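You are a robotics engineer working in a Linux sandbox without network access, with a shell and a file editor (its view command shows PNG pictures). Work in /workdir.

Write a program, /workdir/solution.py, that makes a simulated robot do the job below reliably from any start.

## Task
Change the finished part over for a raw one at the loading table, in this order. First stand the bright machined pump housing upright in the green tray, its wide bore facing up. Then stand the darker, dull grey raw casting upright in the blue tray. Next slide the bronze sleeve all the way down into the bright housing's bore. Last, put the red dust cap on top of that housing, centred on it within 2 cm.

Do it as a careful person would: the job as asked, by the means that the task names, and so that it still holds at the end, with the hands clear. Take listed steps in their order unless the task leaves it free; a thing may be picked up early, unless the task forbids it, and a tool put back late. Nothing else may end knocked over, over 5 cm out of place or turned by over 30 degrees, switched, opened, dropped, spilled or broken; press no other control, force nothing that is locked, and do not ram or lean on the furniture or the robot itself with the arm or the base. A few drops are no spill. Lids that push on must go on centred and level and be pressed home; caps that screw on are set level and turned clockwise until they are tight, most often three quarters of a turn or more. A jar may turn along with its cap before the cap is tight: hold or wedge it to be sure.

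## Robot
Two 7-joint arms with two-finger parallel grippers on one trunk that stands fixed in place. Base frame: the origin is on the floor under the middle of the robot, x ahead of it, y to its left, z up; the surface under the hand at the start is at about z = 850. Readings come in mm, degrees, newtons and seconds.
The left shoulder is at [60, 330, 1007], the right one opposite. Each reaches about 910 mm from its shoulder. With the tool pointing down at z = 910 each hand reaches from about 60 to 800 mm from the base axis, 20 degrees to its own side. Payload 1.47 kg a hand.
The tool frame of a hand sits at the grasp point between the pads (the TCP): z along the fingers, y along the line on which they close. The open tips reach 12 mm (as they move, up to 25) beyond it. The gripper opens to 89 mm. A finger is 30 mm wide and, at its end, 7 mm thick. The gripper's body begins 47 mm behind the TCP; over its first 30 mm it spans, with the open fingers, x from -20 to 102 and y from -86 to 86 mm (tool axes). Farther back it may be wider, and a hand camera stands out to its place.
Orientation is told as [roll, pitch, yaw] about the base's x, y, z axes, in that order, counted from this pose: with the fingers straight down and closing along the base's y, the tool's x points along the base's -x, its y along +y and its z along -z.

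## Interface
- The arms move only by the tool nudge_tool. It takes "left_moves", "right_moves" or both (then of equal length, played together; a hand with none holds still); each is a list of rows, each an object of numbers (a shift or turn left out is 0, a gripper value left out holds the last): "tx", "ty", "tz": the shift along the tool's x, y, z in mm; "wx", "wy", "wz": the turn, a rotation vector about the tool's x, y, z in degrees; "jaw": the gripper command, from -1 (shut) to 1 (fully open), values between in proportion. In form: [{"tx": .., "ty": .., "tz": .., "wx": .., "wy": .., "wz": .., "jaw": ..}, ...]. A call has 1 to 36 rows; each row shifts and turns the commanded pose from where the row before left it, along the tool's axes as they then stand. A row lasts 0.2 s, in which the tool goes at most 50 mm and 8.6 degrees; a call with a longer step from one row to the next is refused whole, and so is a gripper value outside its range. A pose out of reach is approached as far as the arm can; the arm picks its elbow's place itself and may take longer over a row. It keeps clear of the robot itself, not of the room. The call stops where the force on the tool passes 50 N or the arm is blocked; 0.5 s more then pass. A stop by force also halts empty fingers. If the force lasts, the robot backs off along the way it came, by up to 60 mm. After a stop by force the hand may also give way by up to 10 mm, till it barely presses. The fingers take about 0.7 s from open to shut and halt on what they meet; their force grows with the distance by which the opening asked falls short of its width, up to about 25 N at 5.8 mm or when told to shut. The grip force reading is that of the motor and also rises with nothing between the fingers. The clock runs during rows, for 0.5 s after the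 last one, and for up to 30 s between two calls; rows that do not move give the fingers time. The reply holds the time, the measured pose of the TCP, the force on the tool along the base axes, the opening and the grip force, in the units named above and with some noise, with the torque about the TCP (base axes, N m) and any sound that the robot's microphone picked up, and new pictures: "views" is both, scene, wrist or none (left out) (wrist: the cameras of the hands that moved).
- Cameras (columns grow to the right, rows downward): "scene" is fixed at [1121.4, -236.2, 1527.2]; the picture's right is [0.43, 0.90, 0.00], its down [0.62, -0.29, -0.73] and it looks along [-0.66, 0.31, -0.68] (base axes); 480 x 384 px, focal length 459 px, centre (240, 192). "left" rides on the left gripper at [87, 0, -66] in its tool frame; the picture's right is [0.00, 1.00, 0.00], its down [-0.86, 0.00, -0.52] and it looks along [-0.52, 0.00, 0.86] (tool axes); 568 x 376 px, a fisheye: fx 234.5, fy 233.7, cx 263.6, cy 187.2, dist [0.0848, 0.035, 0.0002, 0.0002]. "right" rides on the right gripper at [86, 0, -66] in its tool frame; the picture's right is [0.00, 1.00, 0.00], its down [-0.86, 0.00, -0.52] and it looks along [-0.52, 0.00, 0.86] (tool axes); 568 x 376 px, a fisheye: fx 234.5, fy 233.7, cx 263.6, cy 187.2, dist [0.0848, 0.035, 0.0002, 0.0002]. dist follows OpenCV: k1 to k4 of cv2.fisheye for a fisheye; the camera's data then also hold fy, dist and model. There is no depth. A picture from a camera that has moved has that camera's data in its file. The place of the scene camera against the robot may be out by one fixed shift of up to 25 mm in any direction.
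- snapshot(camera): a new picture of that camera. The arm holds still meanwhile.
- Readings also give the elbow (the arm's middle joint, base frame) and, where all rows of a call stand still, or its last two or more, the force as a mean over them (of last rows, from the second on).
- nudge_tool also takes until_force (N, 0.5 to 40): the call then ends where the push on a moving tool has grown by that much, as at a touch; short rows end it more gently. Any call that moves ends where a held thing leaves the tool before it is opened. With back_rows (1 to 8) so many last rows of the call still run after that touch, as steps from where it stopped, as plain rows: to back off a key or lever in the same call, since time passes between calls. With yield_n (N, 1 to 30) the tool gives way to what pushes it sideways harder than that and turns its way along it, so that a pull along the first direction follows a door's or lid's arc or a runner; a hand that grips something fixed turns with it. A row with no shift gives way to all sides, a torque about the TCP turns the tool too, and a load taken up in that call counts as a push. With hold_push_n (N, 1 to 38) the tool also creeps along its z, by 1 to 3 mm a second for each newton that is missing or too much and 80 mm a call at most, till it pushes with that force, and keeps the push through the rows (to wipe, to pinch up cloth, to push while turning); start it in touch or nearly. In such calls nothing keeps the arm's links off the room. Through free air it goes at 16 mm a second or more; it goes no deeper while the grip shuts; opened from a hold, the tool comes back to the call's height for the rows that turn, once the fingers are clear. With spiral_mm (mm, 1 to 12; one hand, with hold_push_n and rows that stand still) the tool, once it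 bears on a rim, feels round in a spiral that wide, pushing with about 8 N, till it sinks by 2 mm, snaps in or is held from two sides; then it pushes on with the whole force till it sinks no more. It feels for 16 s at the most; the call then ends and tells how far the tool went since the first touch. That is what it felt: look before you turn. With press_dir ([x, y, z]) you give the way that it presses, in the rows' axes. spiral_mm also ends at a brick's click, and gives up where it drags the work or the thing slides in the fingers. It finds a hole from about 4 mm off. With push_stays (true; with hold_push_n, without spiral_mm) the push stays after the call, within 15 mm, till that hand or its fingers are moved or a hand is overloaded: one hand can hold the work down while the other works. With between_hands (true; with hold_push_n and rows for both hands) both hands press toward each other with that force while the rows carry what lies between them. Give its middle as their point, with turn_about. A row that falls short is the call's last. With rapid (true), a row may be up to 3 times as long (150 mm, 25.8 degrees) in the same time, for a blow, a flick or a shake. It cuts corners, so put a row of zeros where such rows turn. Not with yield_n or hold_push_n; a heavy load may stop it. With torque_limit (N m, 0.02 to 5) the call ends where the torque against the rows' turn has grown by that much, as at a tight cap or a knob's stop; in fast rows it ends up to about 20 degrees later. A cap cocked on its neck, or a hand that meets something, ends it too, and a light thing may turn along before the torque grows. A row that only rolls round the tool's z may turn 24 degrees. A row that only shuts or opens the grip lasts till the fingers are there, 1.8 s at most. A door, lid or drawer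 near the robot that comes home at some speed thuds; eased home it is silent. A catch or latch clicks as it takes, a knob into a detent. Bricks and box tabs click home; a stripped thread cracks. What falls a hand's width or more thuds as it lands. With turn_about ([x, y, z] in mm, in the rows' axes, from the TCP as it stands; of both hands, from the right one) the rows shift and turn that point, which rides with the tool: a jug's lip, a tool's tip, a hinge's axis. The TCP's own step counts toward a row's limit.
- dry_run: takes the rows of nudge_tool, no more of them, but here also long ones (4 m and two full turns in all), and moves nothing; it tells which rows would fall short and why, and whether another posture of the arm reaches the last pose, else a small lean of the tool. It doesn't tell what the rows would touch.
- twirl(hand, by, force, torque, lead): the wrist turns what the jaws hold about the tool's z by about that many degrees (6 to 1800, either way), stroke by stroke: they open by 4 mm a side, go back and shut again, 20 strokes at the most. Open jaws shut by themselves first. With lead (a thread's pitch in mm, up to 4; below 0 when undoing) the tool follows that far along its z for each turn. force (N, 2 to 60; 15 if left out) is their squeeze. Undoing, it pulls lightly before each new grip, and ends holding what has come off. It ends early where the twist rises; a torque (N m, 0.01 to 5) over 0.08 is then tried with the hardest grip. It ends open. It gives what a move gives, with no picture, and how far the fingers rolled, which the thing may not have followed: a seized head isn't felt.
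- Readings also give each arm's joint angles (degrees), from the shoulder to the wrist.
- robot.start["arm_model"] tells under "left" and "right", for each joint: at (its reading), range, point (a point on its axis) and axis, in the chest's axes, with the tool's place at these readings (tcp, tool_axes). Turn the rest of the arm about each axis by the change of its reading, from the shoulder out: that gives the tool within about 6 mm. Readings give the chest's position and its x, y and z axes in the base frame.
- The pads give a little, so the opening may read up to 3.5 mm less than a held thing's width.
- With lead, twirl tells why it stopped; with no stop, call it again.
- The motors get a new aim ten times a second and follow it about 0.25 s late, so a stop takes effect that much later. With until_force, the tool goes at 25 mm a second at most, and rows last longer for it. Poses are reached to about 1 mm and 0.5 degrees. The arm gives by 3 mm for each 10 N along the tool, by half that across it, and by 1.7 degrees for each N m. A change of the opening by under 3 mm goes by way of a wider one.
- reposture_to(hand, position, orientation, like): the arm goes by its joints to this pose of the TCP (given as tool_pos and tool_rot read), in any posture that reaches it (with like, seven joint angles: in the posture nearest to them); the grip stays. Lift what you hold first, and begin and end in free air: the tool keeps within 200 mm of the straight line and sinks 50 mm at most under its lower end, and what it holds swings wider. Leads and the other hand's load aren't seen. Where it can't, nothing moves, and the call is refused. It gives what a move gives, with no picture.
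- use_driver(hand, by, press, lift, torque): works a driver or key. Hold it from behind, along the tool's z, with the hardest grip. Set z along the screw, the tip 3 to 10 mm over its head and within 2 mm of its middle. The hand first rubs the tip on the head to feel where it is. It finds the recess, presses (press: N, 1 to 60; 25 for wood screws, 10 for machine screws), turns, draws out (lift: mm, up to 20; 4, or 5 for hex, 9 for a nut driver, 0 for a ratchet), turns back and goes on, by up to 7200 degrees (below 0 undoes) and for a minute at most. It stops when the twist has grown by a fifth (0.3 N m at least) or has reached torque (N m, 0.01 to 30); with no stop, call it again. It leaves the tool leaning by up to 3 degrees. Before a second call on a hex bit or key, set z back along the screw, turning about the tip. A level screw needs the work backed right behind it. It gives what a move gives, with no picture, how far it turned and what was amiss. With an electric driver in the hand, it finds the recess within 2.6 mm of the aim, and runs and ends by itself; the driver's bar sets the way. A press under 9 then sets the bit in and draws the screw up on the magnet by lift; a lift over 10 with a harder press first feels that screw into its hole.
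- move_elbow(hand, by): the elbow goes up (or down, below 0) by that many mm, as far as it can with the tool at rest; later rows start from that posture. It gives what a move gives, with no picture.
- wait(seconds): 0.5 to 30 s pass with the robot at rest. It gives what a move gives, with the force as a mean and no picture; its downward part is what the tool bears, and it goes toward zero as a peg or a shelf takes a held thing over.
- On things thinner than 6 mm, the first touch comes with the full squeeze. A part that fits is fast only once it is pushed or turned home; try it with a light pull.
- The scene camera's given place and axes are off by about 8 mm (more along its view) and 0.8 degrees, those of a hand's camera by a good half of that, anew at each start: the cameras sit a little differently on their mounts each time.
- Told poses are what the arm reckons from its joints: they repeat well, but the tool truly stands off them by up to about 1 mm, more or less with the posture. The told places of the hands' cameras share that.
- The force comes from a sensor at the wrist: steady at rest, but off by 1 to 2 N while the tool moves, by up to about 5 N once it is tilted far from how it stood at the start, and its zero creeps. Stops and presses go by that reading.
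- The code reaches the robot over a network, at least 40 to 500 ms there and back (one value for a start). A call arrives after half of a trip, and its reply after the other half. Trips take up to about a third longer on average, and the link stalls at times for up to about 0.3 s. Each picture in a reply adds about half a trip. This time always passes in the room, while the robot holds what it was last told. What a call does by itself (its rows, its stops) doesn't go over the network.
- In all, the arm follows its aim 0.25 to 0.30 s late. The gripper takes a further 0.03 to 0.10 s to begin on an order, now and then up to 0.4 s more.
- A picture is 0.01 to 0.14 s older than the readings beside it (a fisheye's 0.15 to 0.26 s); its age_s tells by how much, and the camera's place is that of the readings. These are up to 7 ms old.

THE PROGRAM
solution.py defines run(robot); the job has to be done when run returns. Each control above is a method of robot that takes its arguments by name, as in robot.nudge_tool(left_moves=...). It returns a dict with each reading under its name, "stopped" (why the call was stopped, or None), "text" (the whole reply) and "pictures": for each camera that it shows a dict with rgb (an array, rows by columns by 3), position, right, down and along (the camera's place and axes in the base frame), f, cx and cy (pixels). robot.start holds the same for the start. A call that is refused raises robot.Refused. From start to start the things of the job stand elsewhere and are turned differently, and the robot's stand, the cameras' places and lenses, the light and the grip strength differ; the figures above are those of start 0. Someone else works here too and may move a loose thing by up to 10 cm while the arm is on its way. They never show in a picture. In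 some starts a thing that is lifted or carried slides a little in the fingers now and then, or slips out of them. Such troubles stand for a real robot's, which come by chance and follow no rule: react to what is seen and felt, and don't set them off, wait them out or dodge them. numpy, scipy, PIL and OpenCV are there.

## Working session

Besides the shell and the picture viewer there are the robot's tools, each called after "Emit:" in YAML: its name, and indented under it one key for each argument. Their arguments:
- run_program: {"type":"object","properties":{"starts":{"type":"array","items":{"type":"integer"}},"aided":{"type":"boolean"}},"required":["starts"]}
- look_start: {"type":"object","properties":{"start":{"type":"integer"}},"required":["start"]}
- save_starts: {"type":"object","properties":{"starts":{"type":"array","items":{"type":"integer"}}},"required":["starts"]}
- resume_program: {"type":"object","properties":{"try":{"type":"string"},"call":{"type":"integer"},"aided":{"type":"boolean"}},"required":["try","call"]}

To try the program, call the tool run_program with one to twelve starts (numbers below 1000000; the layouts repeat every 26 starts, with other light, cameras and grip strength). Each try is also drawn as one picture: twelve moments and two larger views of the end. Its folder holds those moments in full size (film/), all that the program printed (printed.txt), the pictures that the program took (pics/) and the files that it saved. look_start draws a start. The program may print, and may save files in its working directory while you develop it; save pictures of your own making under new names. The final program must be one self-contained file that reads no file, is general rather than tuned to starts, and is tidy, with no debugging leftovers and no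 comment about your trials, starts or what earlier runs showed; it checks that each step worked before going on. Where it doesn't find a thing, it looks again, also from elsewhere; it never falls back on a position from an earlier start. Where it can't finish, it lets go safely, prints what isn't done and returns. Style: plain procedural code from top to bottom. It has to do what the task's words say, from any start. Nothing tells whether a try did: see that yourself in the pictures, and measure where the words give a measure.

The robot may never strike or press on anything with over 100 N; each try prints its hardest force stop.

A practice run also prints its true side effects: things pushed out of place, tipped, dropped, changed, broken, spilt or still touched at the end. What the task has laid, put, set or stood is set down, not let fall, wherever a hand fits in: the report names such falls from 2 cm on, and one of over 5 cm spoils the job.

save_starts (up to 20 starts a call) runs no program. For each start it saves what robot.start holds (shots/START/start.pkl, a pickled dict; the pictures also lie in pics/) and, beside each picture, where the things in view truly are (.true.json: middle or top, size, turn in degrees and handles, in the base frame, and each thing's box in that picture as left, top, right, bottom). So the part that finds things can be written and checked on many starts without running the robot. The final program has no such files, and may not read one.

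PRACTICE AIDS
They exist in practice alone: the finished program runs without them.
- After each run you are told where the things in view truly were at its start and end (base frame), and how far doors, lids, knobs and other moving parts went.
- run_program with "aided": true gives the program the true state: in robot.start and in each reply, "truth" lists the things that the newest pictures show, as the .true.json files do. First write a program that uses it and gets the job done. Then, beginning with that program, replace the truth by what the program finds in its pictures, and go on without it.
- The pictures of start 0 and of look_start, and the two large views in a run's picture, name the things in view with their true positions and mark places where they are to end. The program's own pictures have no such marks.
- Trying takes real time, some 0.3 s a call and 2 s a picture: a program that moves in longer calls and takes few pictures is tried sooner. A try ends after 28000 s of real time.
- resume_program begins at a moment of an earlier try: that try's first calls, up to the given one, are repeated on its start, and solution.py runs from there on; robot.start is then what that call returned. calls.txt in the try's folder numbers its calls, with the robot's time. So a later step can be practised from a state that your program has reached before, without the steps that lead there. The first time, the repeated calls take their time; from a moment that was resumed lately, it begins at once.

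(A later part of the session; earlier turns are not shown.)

```bash
cd /workdir/dev; cat p_task.py
```

```text
# ---------------------------------------------------------------- handling

def let_go(cell, hand, opening):
    """Open the fingers and lift them clear; empty ones stay shut, or they might wedge in a bore."""
    if reading(cell, hand, 'opening') > 2:
        set_jaw(cell, hand, opening)
    rise(cell, hand, max(clear_height(cell) - tool(cell, hand)[0][2], 5.0))


def set_down(cell, hand):
    """Lower whatever a hand still grips till it bears, and let go."""
    tcp, axes = tool(cell, hand)
    opening = reading(cell, hand, 'opening')
    if opening > 2 and reading(cell, hand, 'finger_force') > 10:
        move(cell, hand, [(at_height(tcp, TABLE), axes)], pace=2.5, until_force=4.0)
    let_go(cell, hand, opening + 35)


def in_fingers(cell, held):
    return reading(cell, held['hand'], 'opening') > THINGS[held['name']]['width'] - 4.5


def slide_of(held):
    return np.linalg.norm(held['centre'] - held['gripped'])


def still_held(cell, held):
    """Tells whether a thing is still in the fingers, and notes where it has slid in them.

    A heavy part that has slid down to the fingertips counts as lost.
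    """
    view = look(cell, held['hand'])
    if not in_fingers(cell, held):
        return False
    tcp, axes = tool(cell, held['hand'])
    centre, axis = tcp + axes @ held['centre'], axes @ held['axis']
    fits = [fit_face([view], face_outline(held['name']), centre - slide * axis, axis, (3, 3, 4))
            for slide in (0, 3, 6, 9, 12, 16, 20)]
    face = max(fits, key=lambda fit: fit['share'])
    DBG('held', held['name'], np.array([f['share'] * 10 for f in fits]), 'moved', face['centre'] - centre, 'tilt', np.degrees(face['axis'][:2]), 'at', face['centre'])
    if face['share'] > 0.45 and (np.linalg.norm(face['centre'] - centre) > 3 or flat(face['axis'] - axis) > 0.05):
        held.update(centre=axes.T @ (face['centre'] - tcp), axis=axes.T @ face['axis'])
    return held['name'] not in TWIN or (face['share'] > 0.45 and slide_of(held) < 18)


def pick_up(cell, plan):
    """Take a thing as planned and lift it a little; gives how it is held, or None."""
    name, hand, axes = plan['name'], plan['hand'], plan['axes']
    opening, before = THINGS[name]['jaw'], cell['things'][name]
    axis = before['axis']
    over = THINGS[name]['height'] - THINGS[name]['rim'] + 12 + tip_reach(opening) + 15 * abs(axes[:, 0] @ axis)
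    back = (over - (plan['tcp'] - before['centre']) @ axis) * axis
    travel(cell, hand, plan['tcp'] + back, axes, jaw=opening)
    view = look(cell, hand)
    face = best_face(view, name, best_rings(view, name, before['centre'], 20.0, 1.0, axis)[0][1], axis)
    moved = face['centre'] - before['centre']
    DBG('hover', name, moved, '%.2f' % face['share'])
    if face['share'] < 0.45 or np.linalg.norm(moved) > 8:
        return None
    moved -= (moved @ axis) * axis
    centre, tcp = before['centre'] + moved, plan['tcp'] + moved
    if move(cell, hand, [(tcp + back, axes), (tcp, axes)], pace=4.0, until_force=7.0):
        move(cell, hand, [(tcp + back, axes)], pace=10.0)
        let_go(cell, hand, opening)
        return None
    tcp, axes = tool(cell, hand)
    lined_up = upright_frame(axis) @ plan['upright']
    held = dict(plan, centre=lined_up.T @ (centre - tcp), axis=lined_up.T @ axis)
    if name == 'sleeve':
        held['centre'][1] = 0.0
    width = set_jaw(cell, hand, 0.0)
    if not -4.5 < width - THINGS[name]['width'] < (22 if name in TWIN else 3):
        let_go(cell, hand, opening)
        return None
    held['gripped'] = held['centre']
    if rise(cell, hand, 15.0, pace=5.0) or not still_held(cell, held) or slide_of(held) > 6:
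        DBG('regrip')
        set_down(cell, hand)
        return None
    return held


def carry(cell, held, goal, end_axes):
    """Bring a held thing over the goal; tells whether it got there in the fingers.

    The hand stops where the load on it changes, looks how the thing hangs and goes on from there.
    """
    hand = held['hand']
    trouble = 'met something'
    for _ in range(6):
        path = carry_path(cell, held, goal, end_axes)
        stopped = in_fingers(cell, held) and move(cell, hand, path, pace=22.0, until_force=3.5)
        if not still_held(cell, held):
            trouble = 'slipped'
            break
        if not stopped:
            return True
    print('The %s %s on the way.' % (held['name'], trouble))
    tcp, axes = tool(cell, hand)
    cell['things'][held['name']].update(centre=tcp + axes @ held['centre'], axis=UP)
    set_down(cell, hand)
    return False


def pose_for(held, goal):
    """The pose, near the planned one, at which a held thing stands as planned with its face at the goal."""
    axes = turned(np.degrees(np.cross(held['end_axes'] @ held['axis'], held['end_axis']))) @ held['end_axes']
    return goal - axes @ held['centre'], axes


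def lower(cell, held, goal, force=4.0):
    """Lower a held thing toward a goal till it bears; gives how far above the goal it stopped.

    A slide in the fingers feels like a touch, so an early one counts only when it is met again.
    """
    hand = held['hand']
    tcp, axes = pose_for(held, goal)
    move(cell, hand, [(at_height(tcp, tool(cell, hand)[0][2]), axes)], pace=20.0)
    short = np.inf
    for _ in range(4):
        if in_fingers(cell, held):
            move(cell, hand, [(tcp - 10 * UP, axes)], pace=2.5, until_force=force)
        before, short = short, tool(cell, hand)[0][2] - tcp[2]
        if short < 4 or before - short < 2:
            break
    return short


def put_back(cell, held):
    """Stand a held thing where it was taken from."""
    name = held['name']
    held = dict(held, end_axes=held['axes'], end_axis=held['axes'] @ held['upright'].T @ UP)
    rise(cell, held['hand'], 15.0, pace=5.0)
    if carry(cell, held, held['origin'], held['end_axes']):
        lower(cell, held, held['origin'])
        let_go(cell, held['hand'], THINGS[name]['jaw'])


def transfer(cell, plan):
    """Take a thing to the planned spot, or back where something is in the way; tells whether it is set down there."""
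    name = plan['name']
    held = pick_up(cell, plan)
    if held is None or not carry(cell, held, plan['goal'], plan['end_axes']):
        return False
    short = lower(cell, held, plan['goal'])
    DBG('lowered', name, 'short %.1f' % short)
    gently = in_fingers(cell, held)
    if gently and short > 20:
        put_back(cell, held)
        return False
    let_go(cell, held['hand'], THINGS[name]['jaw'])
    cell['things'][name].update(centre=plan['spot'], axis=UP)
    return gently


def stands_in(cell, name, colour):
    """Tells whether a part, as last seen, stands upright on the floor of a tray."""
    thing = cell['things'][name]
    return (beyond_tray(cell['trays'][colour], thing['centre']) < -TRAY_WALL - 45 and flat(thing['axis']) < 0.05
            and thing['centre'][2] < TRAY_FLOOR + THINGS[name]['rim'] + 4)


def stand_in_tray(cell, name, colour):
    """Stand a part upright in a tray, by way of the table where one hand cannot do it alone.

    A part that has slipped into the tray is taken again and set down as it should be.
    """
    settled = True
    for _ in range(ATTEMPTS):
        if not (locate_tray(cell, colour) and locate(cell, name)):
            return False
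        if settled and stands_in(cell, name, colour):
            return True
        spots = tray_spots(cell, name, colour)
        plan = plan_for(cell, name, spots) if spots else plan_aside(cell, TWIN[name], colour)
        if plan is None:
            print('No hand can bring the %s into the %s tray.' % (name, colour))
            return False
        settled = transfer(cell, plan)
    return False


def bring_to_housing(cell, name):
    """Fetch the sleeve or the cap and hold it beside the housing's top; gives how it is held, or None.

    Where the housing has left its tray or the hand's reach meanwhile, the thing goes back. A housing
    that cannot be stood in its tray again is struck from the known things.
    """
    above = THINGS[name]['rim'] * UP
    plan = plan_for(cell, name, [(0.0, cell['things']['housing']['centre'] + above)], 'housing')
    if plan is None or plan['halfway']:
        if plan:
            transfer(cell, plan)
        return None
    held = pick_up(cell, plan)
    back = 70 * unit(bearing(plan['end_axes'][:, 0]))
    if held is None or not carry(cell, held, plan['spot'] - back, plan['end_axes']):
        return None
    view = view_in(cell, cell['reply'], held['hand'])
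    if (any(notice(cell, view, 'housing', plan['spot'], half, 0.2) for half in (30.0, 110.0))
            and stands_in(cell, 'housing', 'green')
            and reach_to_spare(held['hand'], *pose_for(held, cell['things']['housing']['centre'] + above)) > 5):
        return held
    put_back(cell, held)
    if not stand_in_tray(cell, 'housing', 'green'):
        cell['things'].pop('housing', None)
    return None


# ---------------------------------------------------------------- the sleeve

def bear_down(cell, held, force, rows=(), rest=3, **options):
    """Push along a held thing's axis with this force while the rows play."""
    nudge(cell, held['hand'], list(rows) + [{'tz': 0.0}] * rest, hold_push_n=force,
          press_dir=[-float(part) for part in held['axis']], **options)


def measure_on_face(cell, held):
    """Rest the sleeve on the housing, a little toward the camera, and measure both in one picture.

    The camera's errors are then the same for both. Gives the bore's centre and, in the tool's
    axes, the middle of the sleeve's foot; None where the picture does not show them.
    """
    hand, housing = held['hand'], cell['things']['housing']
    heading = bearing(held['end_axes'][:, 0])
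    if abs(lower(cell, held, housing['centre'] + 4 * unit(heading) + 54 * UP, force=1.5)) > 8:
        return None
    bear_down(cell, held, 2.5, views='wrist')
    view = view_in(cell, cell['reply'], hand)
    tcp, axes = tool(cell, hand)
    foot = at_height(tcp + axes @ (held['centre'] - 54 * held['axis']), housing['centre'][2])
    flange = heading + np.arange(-100.0, 101.0, 2.0)
    flange = flange[np.abs(wrap(flange[:, None] - LUGS - housing['turn'])).min(1) > 9]
    in_sight = np.degrees(np.arccos(37.0 / max(flat(view['position'] - foot), 42.0))) - 8
    edge = heading + np.arange(-in_sight, in_sight, 2.0)
    bore, foot = (fit_face([view], (np.full(len(arc), radius), np.zeros(len(arc)), arc), centre, play=(50, 0.01, 0.01))
                  for arc, radius, centre in ((flange, 47.6, housing['centre']), (edge, 36.9, foot)))
    DBG('on face', 'H', bore['centre'], bore['radii'], '%.2f' % bore['share'], 'S', axes.T @ (foot['centre'] - tcp), foot['radii'], '%.2f' % foot['share'], 'expected', held['centre'] - 54 * held['axis'])
    if min(bore['share'], foot['share']) < 0.6:
        return None
    return bore['centre'], axes.T @ (foot['centre'] - tcp)


def foot_at(cell, held, foot):
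    tcp, axes = tool(cell, held['hand'])
    return tcp + axes @ foot


def dip_into_bore(cell, held, bore, foot):
    """Dip the tilted sleeve's low edge into the bore, draw it against the wall and straighten it.

    The fit is closer than the arm can aim; this way the bore's own edge centres the sleeve.
    Gives the force with which that edge pushed it while it was tilted.
    """
    hand, level = held['hand'], pose_for(held, bore)[1]
    ahead = unit(bearing(level[:, 0]))
    tilt = max((ENTRY_TILT * ahead, -ENTRY_TILT * ahead),
               key=lambda tilt: reach_to_spare(hand, bore - turned(tilt) @ level @ foot, turned(tilt) @ level))
    axes, low = turned(tilt) @ level, np.cross(tilt, UP) / ENTRY_TILT
    dipped = bore - axes @ foot - 3.0 * low + UP
    rise(cell, hand, 9.0, pace=3.0)
    move(cell, hand, [(dipped + 9 * UP, axes)], pace=3.0)
    nudge(cell, hand, [{'tz': 0.0}] * 3)
    free = reading(cell, hand, 'contact_force')
    move(cell, hand, [(dipped, axes)], pace=3.0)
    DBG('dip', (foot_at(cell, held, foot) - bore) @ np.array([ahead, low, UP]).T)
    bear_down(cell, held, 2.5, [{'tz': 0.0}] * 3 + [row_of(axes, 0.95 * low)] * 4)
    push = reading(cell, hand, 'contact_force') - free
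    DBG('wall', (foot_at(cell, held, foot) - bore) @ np.array([ahead, low, UP]).T, 'F', push @ np.array([ahead, low, UP]).T)
    bear_down(cell, held, 4.0, [row_of(axes, turn=-tilt / 10)] * 10, turn_about=[float(part) for part in foot])
    bear_down(cell, held, 5.0)
    DBG('straight', (foot_at(cell, held, foot) - bore) @ np.array([ahead, low, UP]).T, 'F', (reading(cell, hand, 'contact_force') - free) @ np.array([ahead, low, UP]).T)
    return push


def start_in_bore(cell, held):
    """Get the sleeve's foot into the bore; gives the bore's centre and the foot, or None."""
    ahead, correction = unit(bearing(held['end_axes'][:, 0])), np.zeros(3)
    for _ in range(4):
        measured = measure_on_face(cell, held)
        if measured is None:
            return None
        bore, foot = measured
        push = dip_into_bore(cell, held, bore + correction, foot)
        if foot_at(cell, held, foot)[2] < bore[2] - 2.0:
            return measured
        correction += np.clip(0.25 * push @ ahead, -0.6, 0.6) * ahead
        rise(cell, held['hand'], 12.0, pace=3.0)
        if not still_held(cell, held):
            return None
    return None


def slide_down(cell, held, bore, foot):
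    """Push the started sleeve on till the fingertips meet the housing, rocking it where it binds; then let go."""
    hand = held['hand']
    axes = tool(cell, hand)[1]
    ahead = unit(bearing(axes[:, 0]))
    rocks = [angle * axis for axis in (np.cross(UP, ahead), ahead) * 2 for angle in (1.5, -3.0, 1.5)]
    rock = np.zeros(3)
    for _ in range(len(rocks) + 4):
        before = tool(cell, hand)[0][2]
        bear_down(cell, held, 8.0, [row_of(axes, turn=rock / 3)] * 3, rest=5, turn_about=[float(part) for part in foot])
        tcp = tool(cell, hand)[0]
        DBG('slid', rock, foot_at(cell, held, foot) - bore, 'F', reading(cell, hand, 'contact_force'))
        binds = before - tcp[2] < 2.5
        if tcp[2] - tip_drop(axes, THINGS['sleeve']['width']) < bore[2] + 4 or (binds and not rocks):
            break
        rock = rocks.pop(0) if binds else np.zeros(3)
    cell['things']['sleeve'].update(centre=foot_at(cell, held, foot) + 54 * UP, axis=UP)
    nudge(cell, hand, [row_of(axes, 3.0 * UP)])
    let_go(cell, hand, THINGS['sleeve']['jaw'])


def on_housing(cell, name, rises):
    """Look at the housing from above for the sleeve or the cap at about these heights over its face."""
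    centre = cell['things']['housing']['centre']
    view = look_at(cell, nearer_hand(centre), centre + rises[0] * UP, 170.0)
    if view is None:
        return None
    faces = []
    for height in rises:
        score, found = best_rings(view, name, centre + height * UP, 120.0, 1.5)[0]
        if score > 0.3:
            faces.append(best_face(view, name, found, play=(50, 8, 1.0)))
    face = max(faces, key=lambda face: face['share'], default=None)
    DBG('on housing', name, face and (face['centre'] - centre, np.degrees(face['axis'][:2]), face['share']))
    return face if face and face['share'] > 0.45 else None


def press_home(cell):
    """Press on the sleeve's rim with both fingertips till it is felt to be down; tells whether it is."""
    for swing in (0.0, 90.0, 45.0, -45.0):
        face = on_housing(cell, 'sleeve', (0, 10, 20, 30, 40, 50))
        if face is None:
            return False
        cell['things']['sleeve'] = dict(centre=face['centre'], axis=UP, turn=0.0)
        centre = at_height(face['centre'], cell['things']['housing']['centre'][2])
        hand = nearer_hand(centre)
        for lean in (0.0, 8.0, 16.0, 24.0):
            axes = axes_of([outward(hand, centre) + swing, lean, 0])
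            tcp = at_height(centre - tip_reach(60.0) * axes[:, 2], centre[2] + tip_drop(axes, 60.0))
            if reach_to_spare(hand, at_height(tcp, clear_height(cell)), axes) > 0:
                break
        else:
            continue
        travel(cell, hand, at_height(tcp, clear_height(cell)), axes, jaw=60.0)
        move(cell, hand, [(tcp - 4 * UP, axes)], pace=4.0, until_force=10.0)
        proud = tool(cell, hand)[0][2] - tcp[2]
        DBG('pressed home %.1f' % proud)
        rise(cell, hand, 20.0)
        if -2.5 < proud < 4.5:
            cell['things']['housing']['centre'] = centre
            cell['things']['sleeve']['centre'] = centre + proud * UP
            return True
    return False


# ---------------------------------------------------------------- the job

def fit_sleeve(cell):
    """Slide the sleeve all the way down into the housing's bore."""
    for _ in range(ATTEMPTS):
        if 'housing' not in cell['things'] or not locate(cell, 'sleeve'):
            return False
        held = bring_to_housing(cell, 'sleeve')
        if held is None:
            continue
        started = start_in_bore(cell, held)
        if started:
            slide_down(cell, held, *started)
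        else:
            put_back(cell, held)
        if press_home(cell):
            return True
    return False


def fit_cap(cell):
    """Set the cap on the middle of the housing."""
    for _ in range(ATTEMPTS):
        if 'housing' not in cell['things'] or not locate(cell, 'cap'):
            return False
        held = bring_to_housing(cell, 'cap')
        if held is None:
            continue
        goal = cell['things']['housing']['centre'] + (THINGS['cap']['rim'] + 2) * UP
        short = lower(cell, held, goal, force=3.0)
        DBG('cap short %.1f' % short)
        if short < -8:
            put_back(cell, held)
            continue
        cell['things']['cap'].update(centre=goal, axis=UP)
        let_go(cell, held['hand'], THINGS['cap']['jaw'])
        face = on_housing(cell, 'cap', (15, 8, 22))
        if face and np.linalg.norm(face['centre'] - goal) < 10:
            return True
    return False


def run(robot):
    cell = dict(robot=robot, reply=robot.start, mount={}, things={}, trays={})
    done = 0
    try:
        calibrate(cell, 'right')
        calibrate(cell, 'left')
        if stand_in_tray(cell, 'housing', 'green'):
            done = 1
        if done == 1 and stand_in_tray(cell, 'casting', 'blue'):
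            done = 2
        if done == 2 and fit_sleeve(cell):
            done = 3
        if done == 3 and fit_cap(cell):
            done = 4
        if done == 4 and stand_in_tray(cell, 'casting', 'blue'):
            done = 5
    except (robot.Refused, RuntimeError) as trouble:
        print('Stopped: %s' % trouble)
        for hand in SHOULDER:
            set_down(cell, hand)
    for hand in SHOULDER:
        park(cell, hand)
    print('Not done: ' + '; '.join(STEPS[done:]) if STEPS[done:] else 'Done.')
```

```bash
cd /workdir; cat runs/041_start118/trace.txt | cut -c1-220 | tail -120
```

```text
125 t349 travel<press_home<fit_sleeve l [ 627.2  144.  1033.4] [26.8  0.4 -0.1] F[0.2, -0.1, -0.1] M[0.03, 0.03, 0.0] op59.5/0 el1252 J[15 25  5 74 -2 82 46] 
126 t352 press_home<fit_sleeve l [ 628.1  143.  1015.8] [26.6  0.6 -0.9] F[-0.3, -0.3, 1.9] M[-0.01, -0.03, -0.02] op59.8/0 el1254 J[15 24  5 78 -2 77 46] stopped in row 9 (left hand): the force on the tool changed by as
   # pressed home 53.0
127 t353 rise<press_home<fit_sleeve l [ 627.7  143.9 1035.2] [27.1 -0.  -0.1] F[0.0, -0.3, -0.2] M[0.06, 0.0, 0.0] op59.5/0 el1250 J[15 25  5 73 -2 82 46] 
128 t356 travel<look_at<on_housing<press_ho l [ 587.4  158.  1033. ] [-18.4  24.9   0.2] F[-0.1, -0.2, -0.3] M[0.04, -0.03, 0.03] op88.9/0 el1302 J[ 12  -3   6 118   0  40   0] 
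129 t356 look<look_at<on_housing<press_home l [ 587.5  157.6 1033. ] [-18.3  24.9   0.1] F[-0.2, -0.2, -0.2] M[0.03, -0.03, 0.02] op88.9/0 el1302 J[ 12  -3   6 118   0  40   0] 
      TRUE bronze sleeve ([628.0, 144.0, 967.0], 25.0, 3)
   # on housing sleeve (array([-1.6,  1.3, 49.7]), array([-0.3, -0.1]), 0.8333333333333334)
130 t363 travel<press_home<fit_sleeve l [ 626.9  144.3 1033.6] [-63.   -0.1  -0.1] F[0.0, 0.0, -0.3] M[0.0, 0.0, 0.0] op59.5/0 el1250 J[ 12  25   8  73  -3  82 -43] 
131 t365 press_home<fit_sleeve l [ 629.2  145.9 1015.2] [-63.3   0.9   1.2] F[-0.6, -0.1, 1.7] M[0.0, -0.04, 0.01] op59.5/0 el1255 J[ 12  24   8  78  -4  77 -43] stopped in row 9 (left hand): the force on the tool change
   # pressed home 52.4
132 t366 rise<press_home<fit_sleeve l [ 629.   145.9 1034.1] [-63.3   0.8   1. ] F[0.2, -0.1, -0.2] M[0.01, 0.02, 0.0] op59.1/0 el1254 J[ 12  24   8  75  -4  80 -43] 
133 t369 travel<look_at<locate<fit_sleeve l [ 585.   158.2 1067.1] [-18.2  24.9   0. ] F[0.0, -0.1, -0.4] M[0.01, -0.02, 0.01] op88.9/0 el1303 J[ 11  -4   7 114   1  45  -1] 
134 t370 look<look_at<locate<fit_sleeve l [ 585.1  158.4 1066.7] [-18.2  24.8   0. ] F[-0.4, 0.0, -0.4] M[0.0, -0.07, 0.01] op88.9/0 el1303 J[ 11  -4   7 114   1  45  -1] 
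   # notice sleeve score 0.41 share 0.14 [632.4 159.9 908.3] [32.7 37. ]
135 t377 travel<look_at<locate_fallen<locat l [ 582.4  217.8 1055.5] [122.  -19.9   0. ] F[0.2, 0.0, -0.1] M[0.0, 0.02, -0.01] op88.9/0 el1299 J[  7   1  -1 106  18  62 121] 
136 t378 look<look_at<locate_fallen<locate< l [ 582.4  217.5 1055.6] [121.8 -19.9   0. ] F[0.1, 0.0, -0.2] M[-0.01, 0.0, 0.0] op88.9/0 el1299 J[  7   1  -1 106  18  62 121] 
137 t380 travel<look_at<locate_fallen<locat l [ 660.7  223.5 1056. ] [ 67.  -19.9  -0.3] F[0.3, -0.1, 0.2] M[0.01, 0.05, -0.02] op88.9/0 el1211 J[ 1 37  3 52 17 98 72] 
138 t381 look<look_at<locate_fallen<locate< l [ 660.7  223.8 1055.6] [ 67.1 -19.9  -0.2] F[0.5, 0.3, 0.1] M[-0.04, 0.06, -0.02] op88.9/0 el1211 J[ 1 37  3 52 17 98 72] 
139 t384 travel<look_at<locate_fallen<locat l [ 657.8  151.3 1076.8] [11.9 -0.2 -0. ] F[0.2, 0.0, -0.5] M[0.0, 0.03, 0.0] op88.9/0 el1212 J[14 36  6 48 -3 96 30] 
140 t385 look<look_at<locate_fallen<locate< l [ 657.9  151.4 1077.3] [11.9 -0.1  0. ] F[0.2, 0.1, -0.4] M[-0.01, 0.03, 0.0] op88.9/0 el1212 J[14 36  6 48 -3 96 30] 
141 t388 travel<look_at<locate_fallen<locat l [ 648.4  120.9 1076.3] [-48.1  -0.1  -0. ] F[0.2, 0.0, -0.5] M[0.0, 0.04, 0.0] op88.9/0 el1211 J[ 12  37  15  48  -9  96 -25] 
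142 t389 look<look_at<locate_fallen<locate< l [ 648.5  121.  1076.3] [-48.   -0.1  -0. ] F[0.2, 0.1, -0.3] M[0.0, 0.04, 0.0] op88.9/0 el1211 J[ 12  37  15  48  -9  96 -25] 
143 t392 travel<look_at<locate_fallen<locat l [ 607.7   61.5 1055.9] [-103.1  -19.7    0. ] F[-0.1, -0.5, -0.7] M[0.12, -0.01, 0.0] op88.9/0 el1207 J[ 25  38  17  51 -28 101 -67] 
144 t393 look<look_at<locate_fallen<locate< l [ 607.7   61.7 1055.9] [-103.   -19.6    0. ] F[0.1, -0.4, -0.5] M[0.1, 0.02, 0.01] op88.9/0 el1207 J[ 25  38  17  51 -28 101 -67] 
145 t396 travel<look_at<locate_fallen<locat l [ 548.1  112.6 1055.8] [-158.5  -20.1   -0.4] F[-0.2, -0.1, -0.7] M[0.05, -0.07, 0.0] op88.9/0 el1299 J[   8    1   23  106  -18   62 -121] 
146 t396 look<look_at<locate_fallen<locate< l [ 548.5  112.6 1055.9] [-158.4  -20.1   -0.4] F[-0.4, -0.3, -0.6] M[0.07, -0.07, 0.01] op88.9/0 el1299 J[   8    1   23  106  -18   62 -121] 
   # fallen sleeve [626.9 144.4 993.1] 3.4443675163887586 0.63 [32.2 36.5] 6
   # plan sleeve left cost 0 [627.5 144.2 982.5] [-20.    3.4   0.3] [629.1 143.3 996. ] [-20.  -0.   0.]
147 t424 travel<pick_up<bring_to_housing<fi l [ 625.1  143.8 1017.8] [-20.2   3.5   0.3] F[0.1, -0.2, -0.2] M[0.04, 0.01, 0.0] op88.9/0 el1262 J[12 21  8 82 -3 73  0] 
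148 t425 look<pick_up<bring_to_housing<fit_ l [ 625.1  143.8 1017.8] [-20.3   3.5   0.3] F[0.0, -0.1, -0.5] M[0.02, 0.0, 0.0] op88.9/0 el1262 J[12 21  8 82 -3 73  0] 
   # hover sleeve [-1.1 -0.3 -0.8] 0.76
149 t428 pick_up<bring_to_housing<fit_sleev l [626.8 144.5 981.6] [-19.8   3.5   0.3] F[0.1, -0.2, -0.2] M[0.05, 0.02, 0.0] op88.9/0 el1260 J[12 22  8 87 -3 68  0] 
150 t429 set_jaw<pick_up<bring_to_housing<f l [627.1 144.6 982. ] [-19.8   3.5   0.3] F[0.2, -0.1, -0.3] M[0.01, 0.05, 0.01] op73.8/21 el1260 J[12 22  8 87 -3 68  0] 
151 t431 rise<pick_up<bring_to_housing<fit_ l [627.1 144.2 994.8] [-19.8   3.2   0.3] F[0.8, -0.7, -14.0] M[0.14, 0.13, 0.0] op73.8/21 el1260 J[12 22  8 85 -3 70  0] 
152 t433 look<still_held<pick_up<bring_to_h l [626.7 144.8 996.7] [-19.8   3.2   0.3] F[0.1, 0.0, -15.2] M[0.03, 0.03, 0.0] op73.8/21 el1260 J[12 22  8 85 -3 70  0] 
      TRUE machined pump housing ([627.0, 143.0, 910.0], -91.0, 1)
      TRUE bronze sleeve ([628.0, 144.0, 979.0], 25.0, 4)
   # held sleeve [4.5 9.1 3.1 3.6 0.9 0.2 0.2] moved [-0.5 -0.2 -3.8] tilt [-3.5  0.6] at [ 625.5  144.8 1004.4]
   # path sleeve {'housing': 4, 'casting': 264, 'cap': 208} minx 564
153 t438 carry<bring_to_housing<fit_sleeve l [ 564.3  167.  1011.4] [-19.9   0.1   0.1] F[0.3, -0.1, -15.2] M[0.04, 0.05, 0.0] op73.8/20 el1286 J[11 10  8 97 -2 72 -1] 
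154 t438 look<still_held<carry<bring_to_hou l [ 564.   167.1 1011.7] [-20.    0.2   0.1] F[0.3, -0.1, -14.8] M[0.03, 0.05, 0.0] op73.8/21 el1286 J[11 10  8 97 -2 72 -1] 
      TRUE machined pump housing ([563.0, 165.0, 918.0], -91.0, 0)
      TRUE bronze sleeve ([564.0, 167.0, 987.0], 25.0, 3)
   # held sleeve [1.2 5.4 8.  6.  2.9 0.2 0.3] moved [-1.1  0.5 -6.7] tilt [-3.1  0.7] at [ 562.1  167.4 1012.8]
   # notice housing score 0.30 share 0.19 [570.2 167.3 944.6] [37.2 47.6]
   # notice housing score 0.27 share 0.10 [651.8 214.1 943.2] [37.1 47.6]
155 t443 rise<put_back<bring_to_housing<fit l [ 563.8  167.  1025.6] [-19.9   0.3   0.1] F[-0.1, -0.1, -5.3] M[0.04, 0.0, 0.0] op73.8/21 el1287 J[11 10  8 96 -2 74 -1] 
   # path sleeve {'housing': 2, 'casting': 264, 'cap': 207} minx 564
156 t446 carry<put_back<bring_to_housing<fi l [ 629.   144.2 1020.8] [-19.9   3.3  -0.1] F[0.0, -0.1, -5.3] M[0.04, 0.02, 0.0] op73.8/21 el1260 J[12 22  8 80 -3 74  0] 
157 t447 look<still_held<carry<put_back<bri l [ 629.1  144.2 1021.1] [-19.9   3.4  -0.1] F[0.0, -0.2, -5.5] M[0.04, 0.01, 0.0] op73.8/21 el1260 J[12 22  8 80 -3 74  0] 
      TRUE machined pump housing ([567.0, 165.0, 898.0], -92.0, 0)
      TRUE bronze sleeve ([630.0, 143.0, 996.0], 25.0, 5)
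   # held sleeve [7.4 3.9 3.4 1.  1.5 0.5 0.6] moved [ 0.3 -0.  -0.2] tilt [-4.9  1.5] at [ 627.5  144.5 1021.9]
158 t449 lower<put_back<bring_to_housing<fi l [ 629.7  143.8 1022.3] [-19.9   0.9  -0. ] F[0.3, -0.2, -5.0] M[0.03, 0.04, 0.0] op73.8/21 el1252 J[12 24  8 76 -3 79  0] 
159 t452 lower<put_back<bring_to_housing<fi l [628.1 144.2 991.7] [-20.4   0.2   0. ] F[0.2, -0.2, -5.3] M[0.03, 0.02, -0.01] op73.8/21 el1251 J[12 25  8 80 -3 75  0] stopped in row 15 (left hand): the force on the tool 
160 t454 set_jaw<let_go<put_back<bring_to_h l [628.3 144.5 993.4] [-20.4   0.3   0. ] F[0.2, -0.3, -0.3] M[0.05, 0.03, 0.0] op88.9/0 el1251 J[12 25  8 80 -3 75  0] 
161 t455 rise<let_go<put_back<bring_to_hous l [ 627.7  143.4 1037.4] [-20.5   0.3   0. ] F[0.2, -0.3, -0.7] M[0.06, 0.04, 0.0] op88.9/0 el1251 J[13 25  8 72 -3 82  0] 
162 t457 travel<look_at<locate_tray<bring_t l [ 501.9  215.9 1089.8] [-14.3  24.9   0.2] F[-0.3, -0.1, -0.4] M[0.02, -0.07, 0.01] op88.9/0 el1297 J[  9 -23   5 128   3  50  -2] 
163 t458 look<look_at<locate_tray<bring_to_ l [ 502.1  215.7 1089.7] [-14.3  24.9   0.2] F[-0.2, -0.2, -0.5] M[0.03, -0.07, 0.01] op88.9/0 el1297 J[  9 -23   5 128   3  50  -2] 
      TRUE machined pump housing ([564.0, 166.0, 898.0], -90.0, 0)
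      TRUE bronze sleeve ([660.0, 141.0, 891.0], 56.0, 90)
   # tray green (array([581. , 195.1, 854. ]), -179.9)
   # notice housing score 0.80 share 0.91 [567.  167.4 940.9] [37.1 47.4]
   # notice casting score 0.66 share 0.43 [566.9 167.5 941.8] [34.1 47.3]
164 t460 travel<look_at<locate<bring_to_hou l [ 524.4  180.1 1037.6] [-18.1  25.    0.2] F[0.1, -0.1, -0.2] M[0.01, 0.0, 0.0] op88.9/0 el1303 J[ 10 -16   7 131   3  40  -2] 
165 t461 look<look_at<locate<bring_to_housi l [ 524.3  180.4 1037.7] [-18.1  25.1   0.1] F[-0.2, 0.0, -0.4] M[0.01, -0.05, 0.0] op88.9/0 el1303 J[ 10 -16   7 131   3  40  -2] 
   # notice housing score 0.77 share 0.87 [567.2 167.3 940.7] [37.  47.4]
   # level housing [-0.2  0.2 -1.5] [-1.3  1.5]
166 t463 travel<look_at<locate<fit_sleeve l [ 584.3  159.  1068. ] [-18.1  25.1   0.2] F[-0.5, -0.5, 0.2] M[0.08, -0.07, 0.05] op88.9/0 el1303 J[ 10  -4   8 114   1  45   0] 
167 t464 look<look_at<locate<fit_sleeve l [ 584.3  158.6 1067.1] [-18.1  25.1   0.1] F[-0.2, -0.3, -0.5] M[0.05, -0.05, 0.02] op88.9/0 el1303 J[ 10  -4   8 115   1  45   0] 
168 t470 travel<look_at<locate_fallen<locat l [ 581.3  217.5 1056.2] [122.  -20.1   0.2] F[-0.1, 0.1, -0.2] M[-0.01, -0.01, -0.01] op88.9/0 el1300 J[  6   0   0 106  18  62 121] 
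169 t471 look<look_at<locate_fallen<locate< l [ 581.3  217.4 1056.2] [121.9 -20.1   0.2] F[0.1, 0.0, -0.2] M[0.0, 0.0, 0.0] op88.9/0 el1300 J[  6   0   0 106  18  62 121] 
170 t473 travel<look_at<locate_fallen<locat l [ 660.2  223.8 1055.6] [ 66.7 -19.7   0. ] F[0.4, 0.0, 0.0] M[0.01, 0.05, -0.02] op88.9/0 el1210 J[ 0 37  4 52 16 98 72] 
171 t474 look<look_at<locate_fallen<locate< l [ 660.2  223.7 1055.4] [ 66.8 -19.7   0. ] F[0.5, 0.2, -0.1] M[-0.02, 0.07, -0.03] op88.9/0 el1210 J[ 0 37  4 52 16 98 72] 
172 t478 travel<look_at<locate_fallen<locat l [ 657.   150.  1077.6] [11.9 -0.3  0.1] F[0.2, 0.0, -0.4] M[0.02, 0.03, -0.01] op88.9/0 el1210 J[13 37  7 47 -4 97 30] 
173 t478 look<look_at<locate_fallen<locate< l [ 657.1  150.4 1077.5] [12.1 -0.3  0.1] F[0.1, -0.1, -0.3] M[0.02, 0.02, -0.01] op88.9/0 el1210 J[13 37  7 47 -4 97 30] 
174 t481 travel<look_at<locate_fallen<locat l [ 647.9  121.8 1076.4] [-48.1   0.    0.1] F[0.0, -0.2, -0.1] M[0.04, -0.01, 0.0] op88.9/0 el1213 J[ 11  36  16  49 -10  96 -25] 
175 t482 look<look_at<locate_fallen<locate< l [ 647.9  121.7 1076.5] [-48.   -0.    0.1] F[0.1, -0.3, -0.3] M[0.05, 0.02, 0.0] op88.9/0 el1213 J[ 12  36  16  49 -10  96 -24] 
176 t485 travel<look_at<locate_fallen<locat l [ 607.2   60.3 1055.5] [-103.   -19.8    0.2] F[-0.3, -0.5, -0.3] M[0.1, -0.04, -0.01] op88.9/0 el1207 J[ 25  38  18  51 -29 100 -66] 
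177 t486 look<look_at<locate_fallen<locate< l [ 607.4   60.7 1055.8] [-102.9  -19.8    0.3] F[-0.2, -0.5, -0.5] M[0.11, -0.03, 0.0] op88.9/0 el1207 J[ 25  38  18  51 -29 100 -66] 
178 t489 travel<look_at<locate_fallen<locat l [ 547.5  113.3 1056.4] [-158.6  -19.6    0. ] F[-0.2, -0.6, -0.6] M[0.12, -0.05, 0.02] op88.9/0 el1300 J[   6    0   24  106  -18   62 -122] 
179 t490 look<look_at<locate_fallen<locate< l [ 547.5  112.8 1056.5] [-158.5  -19.6    0. ] F[-0.4, -0.5, -0.5] M[0.09, -0.07, 0.01] op88.9/0 el1300 J[   6    0   24  106  -18   62 -122] 
   # fallen sleeve [652.9 147.5 882.5] 27.23969053364698 0.16 [32.6 37.2] 5
   # fallen sleeve [668.1 140.4 923.9] 69.27109455275702 0.14 [32.7 37. ] 3
   # fallen sleeve [656.1 138.6 903.3] 66.33812312329081 0.15 [32.7 37.1] 3
   # fallen sleeve [422.  412.7 875.9] 104.71191838975696 0.29 [32.8 36.9] 4
   # fallen sleeve [542.6 143.1 976.6] 5.475156764938369 0.13 [32.7 37. ] 6
   # fallen sleeve [665.2 145.6 953.7] 62.50323929848589 0.09 [32.7 37. ] 3
   # fallen sleeve [432.8 239.5 908.9] 3.2084725390202076 0.20 [32.9 36.8] 6
   # fallen sleeve [639.5 165.8 905.8] 32.386590580056975 0.12 [32.7 37. ] 5
   # fallen sleeve [539.7 141.3 971.7] 93.53985214313504 0.26 [32.6 37. ] 2
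   # fallen sleeve [651.1 145.9 875.6] 89.40524826566963 0.28 [32.6 37. ] 2
   # fallen sleeve [480.3  97.9 975.6] 9.184654197087191 0.11 [32.9 37. ] 6
   # fallen sleeve [432.  291.8 910.6] 20.67579326150273 0.23 [32.7 37. ] 5
180 t515 park<travel<look_at<search<locate< l [ 292.1  563.3 1119.3] [45.1  0.1 -0.1] F[0.3, -0.2, -0.4] M[0.05, 0.05, 0.0] op88.9/0 el1291 J[-42 -28  -2 118  -1  90   1] 
181 t518 travel<look_at<search<locate<fit_s r [ 510.8 -134.1 1175.6] [23.7 20.3  0. ] F[0.9, 0.6, -0.1] M[-0.08, 0.11, -0.01] op88.9/0 el1304 J[ 33 -12  -8 102  -2  70   1] 
182 t519 look<look_at<search<locate<fit_sle r [ 510.8 -134.  1175.5] [23.6 20.3  0. ] F[0.9, 0.5, -0.1] M[-0.08, 0.12, 0.0] op88.9/0 el1304 J[ 33 -12  -8 102  -2  70   2] 
183 t523 park<travel<look_at<search<locate< r [ 292.3 -563.6 1121.5] [-45.2   0.1  -0.3] F[0.5, 1.0, -0.2] M[-0.14, 0.06, -0.01] op88.9/0 el1270 J[  6 -36 -33 117 -19  94  21] 
184 t527 travel<look_at<search<locate<fit_s l [ 512.2  133.3 1175.5] [-23.3  20.2   0.3] F[0.2, -0.1, -0.3] M[0.02, 0.02, 0.0] op88.9/0 el1302 J[-14 -14  32 101   9  70  -6] 
185 t528 look<look_at<search<locate<fit_sle l [ 512.1  133.7 1175.4] [-23.3  20.2   0.3] F[0.0, -0.2, -0.3] M[0.04, -0.01, 0.01] op88.9/0 el1302 J[-14 -14  32 102   9  70  -6] 
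186 t532 park<travel<look_at<search<locate< l [ 294.1  565.1 1120.8] [44.9 -0.1  0.1] F[0.1, -0.2, -0.3] M[0.05, 0.01, 0.0] op88.9/0 el1292 J[-41 -27  -3 117  -1  90   1] 
187 t536 travel<look_at<search<locate<fit_s r [ 426.1 -309.  1177. ] [64.4 20.3  0.4] F[0.8, 0.4, -0.3] M[-0.05, 0.09, 0.03] op88.9/0 el1264 J[ 52 -38 -39 111  -8  86 -48] 
188 t538 look<look_at<search<locate<fit_sle r [ 426.  -308.9 1176.8] [64.4 20.4  0.4] F[1.0, 0.8, -0.2] M[-0.11, 0.13, 0.04] op88.9/0 el1264 J[ 52 -38 -39 111  -8  86 -48] 
189 t542 park<travel<look_at<search<locate< r [ 294.  -564.5 1120.9] [-44.9   0.1   0.1] F[0.9, 0.6, -0.3] M[-0.09, 0.14, 0.01] op88.9/0 el1271 J[  5 -36 -34 117 -19  94  20] 
190 t547 travel<look_at<search<locate<fit_s l [ 427.1  307.7 1175.7] [-64.6  20.   -0.2] F[0.1, -0.1, -0.2] M[0.01, 0.01, -0.01] op88.9/0 el1295 J[ -3 -25  -4 110  17  88 -71] 
191 t548 look<look_at<search<locate<fit_sle l [ 426.9  308.  1175.4] [-64.5  20.   -0.2] F[0.2, -0.1, -0.4] M[0.01, 0.02, 0.0] op88.9/0 el1295 J[ -3 -25  -4 110  17  88 -71] 
192 t553 park<travel<look_at<search<locate< l [ 293.   564.  1120.5] [45.1  0.3 -0.1] F[0.3, -0.6, -0.4] M[0.1, 0.04, 0.0] op88.9/0 el1291 J[-41 -28  -3 118  -1  89   2] 
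193 t557 travel<look_at<search<locate<fit_s r [ 692.  -102.8 1174.2] [19.8 19.9 -0.3] F[0.8, 0.4, 0.2] M[-0.05, 0.11, -0.01] op88.9/0 el1228 J[ 25  32 -10  45   6  83  -2] 
194 t558 look<look_at<search<locate<fit_sle r [ 691.8 -102.7 1174.1] [19.8 19.9 -0.3] F[0.7, 0.4, -0.5] M[-0.05, 0.08, -0.01] op88.9/0 el1228 J[ 25  32 -10  45   6  83  -2] 
195 t563 park<travel<look_at<search<locate< r [ 293.2 -564.1 1119.7] [-45.1  -0.    0.3] F[0.9, 0.4, 0.2] M[-0.07, 0.14, 0.01] op88.9/0 el1269 J[  6 -36 -34 117 -19  94  21] 
196 t567 travel<look_at<search<locate<fit_s l [ 691.   201.5 1175.2] [-11.4  19.9  -0.3] F[-0.1, -0.4, -0.4] M[0.05, -0.03, 0.02] op88.9/0 el1255 J[ -8  24  30  60 -14  79   6] 
197 t568 look<look_at<search<locate<fit_sle l [ 691.   202.2 1175. ] [-11.3  19.9  -0.3] F[-0.1, -0.3, -0.4] M[0.06, -0.03, 0.02] op88.9/0 el1255 J[ -8  24  30  60 -14  79   6] 
198 t572 park<travel<look_at<search<locate< l [ 293.7  563.9 1120.7] [44.8 -0.   0.1] F[-0.3, -0.4, -0.6] M[0.07, -0.01, 0.0] op88.9/0 el1291 J[-42 -27  -2 118  -1  90   1] 
199 t576 travel<look_at<search<locate<fit_s r [ 372.4  -12.7 1175.9] [-46.   19.5  -0.1] F[0.3, 0.5, -0.3] M[-0.06, 0.04, -0.02] op88.9/0 el1301 J[ 12  -2  43  85 -18  99  99] 
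200 t577 look<look_at<search<locate<fit_sle r [ 372.7  -13.4 1175.4] [-46.   19.4  -0.1] F[0.7, 0.4, -0.2] M[-0.06, 0.08, -0.04] op88.9/0 el1301 J[ 12  -2  43  86 -18  99  99] 
201 t581 park<travel<look_at<search<locate< r [ 295.1 -564.3 1123.3] [-44.7   0.4  -0.1] F[0.8, 0.3, 0.2] M[-0.04, 0.12, 0.0] op88.9/0 el1271 J[  5 -35 -33 116 -19  94  20] 
202 t585 travel<look_at<search<locate<fit_s l [ 375.    14.  1177.7] [46.3 19.8 -0.3] F[-0.4, -0.5, -0.6] M[0.11, -0.07, 0.01] op88.9/0 el1235 J[-53 -43  68  85  23 101  66] 
203 t586 look<look_at<search<locate<fit_sle l [ 375.    14.5 1177.5] [46.3 19.7 -0.4] F[-0.5, -0.7, -0.4] M[0.12, -0.07, 0.01] op88.9/0 el1235 J[-53 -43  68  85  23 101  65] 
204 t590 park l [ 293.6  563.9 1123.4] [45.   0.1  0.1] F[0.1, -0.7, -0.4] M[0.11, 0.0, 0.0] op88.9/0 el1291 J[-41 -27  -3 117  -1  90   2] 
```

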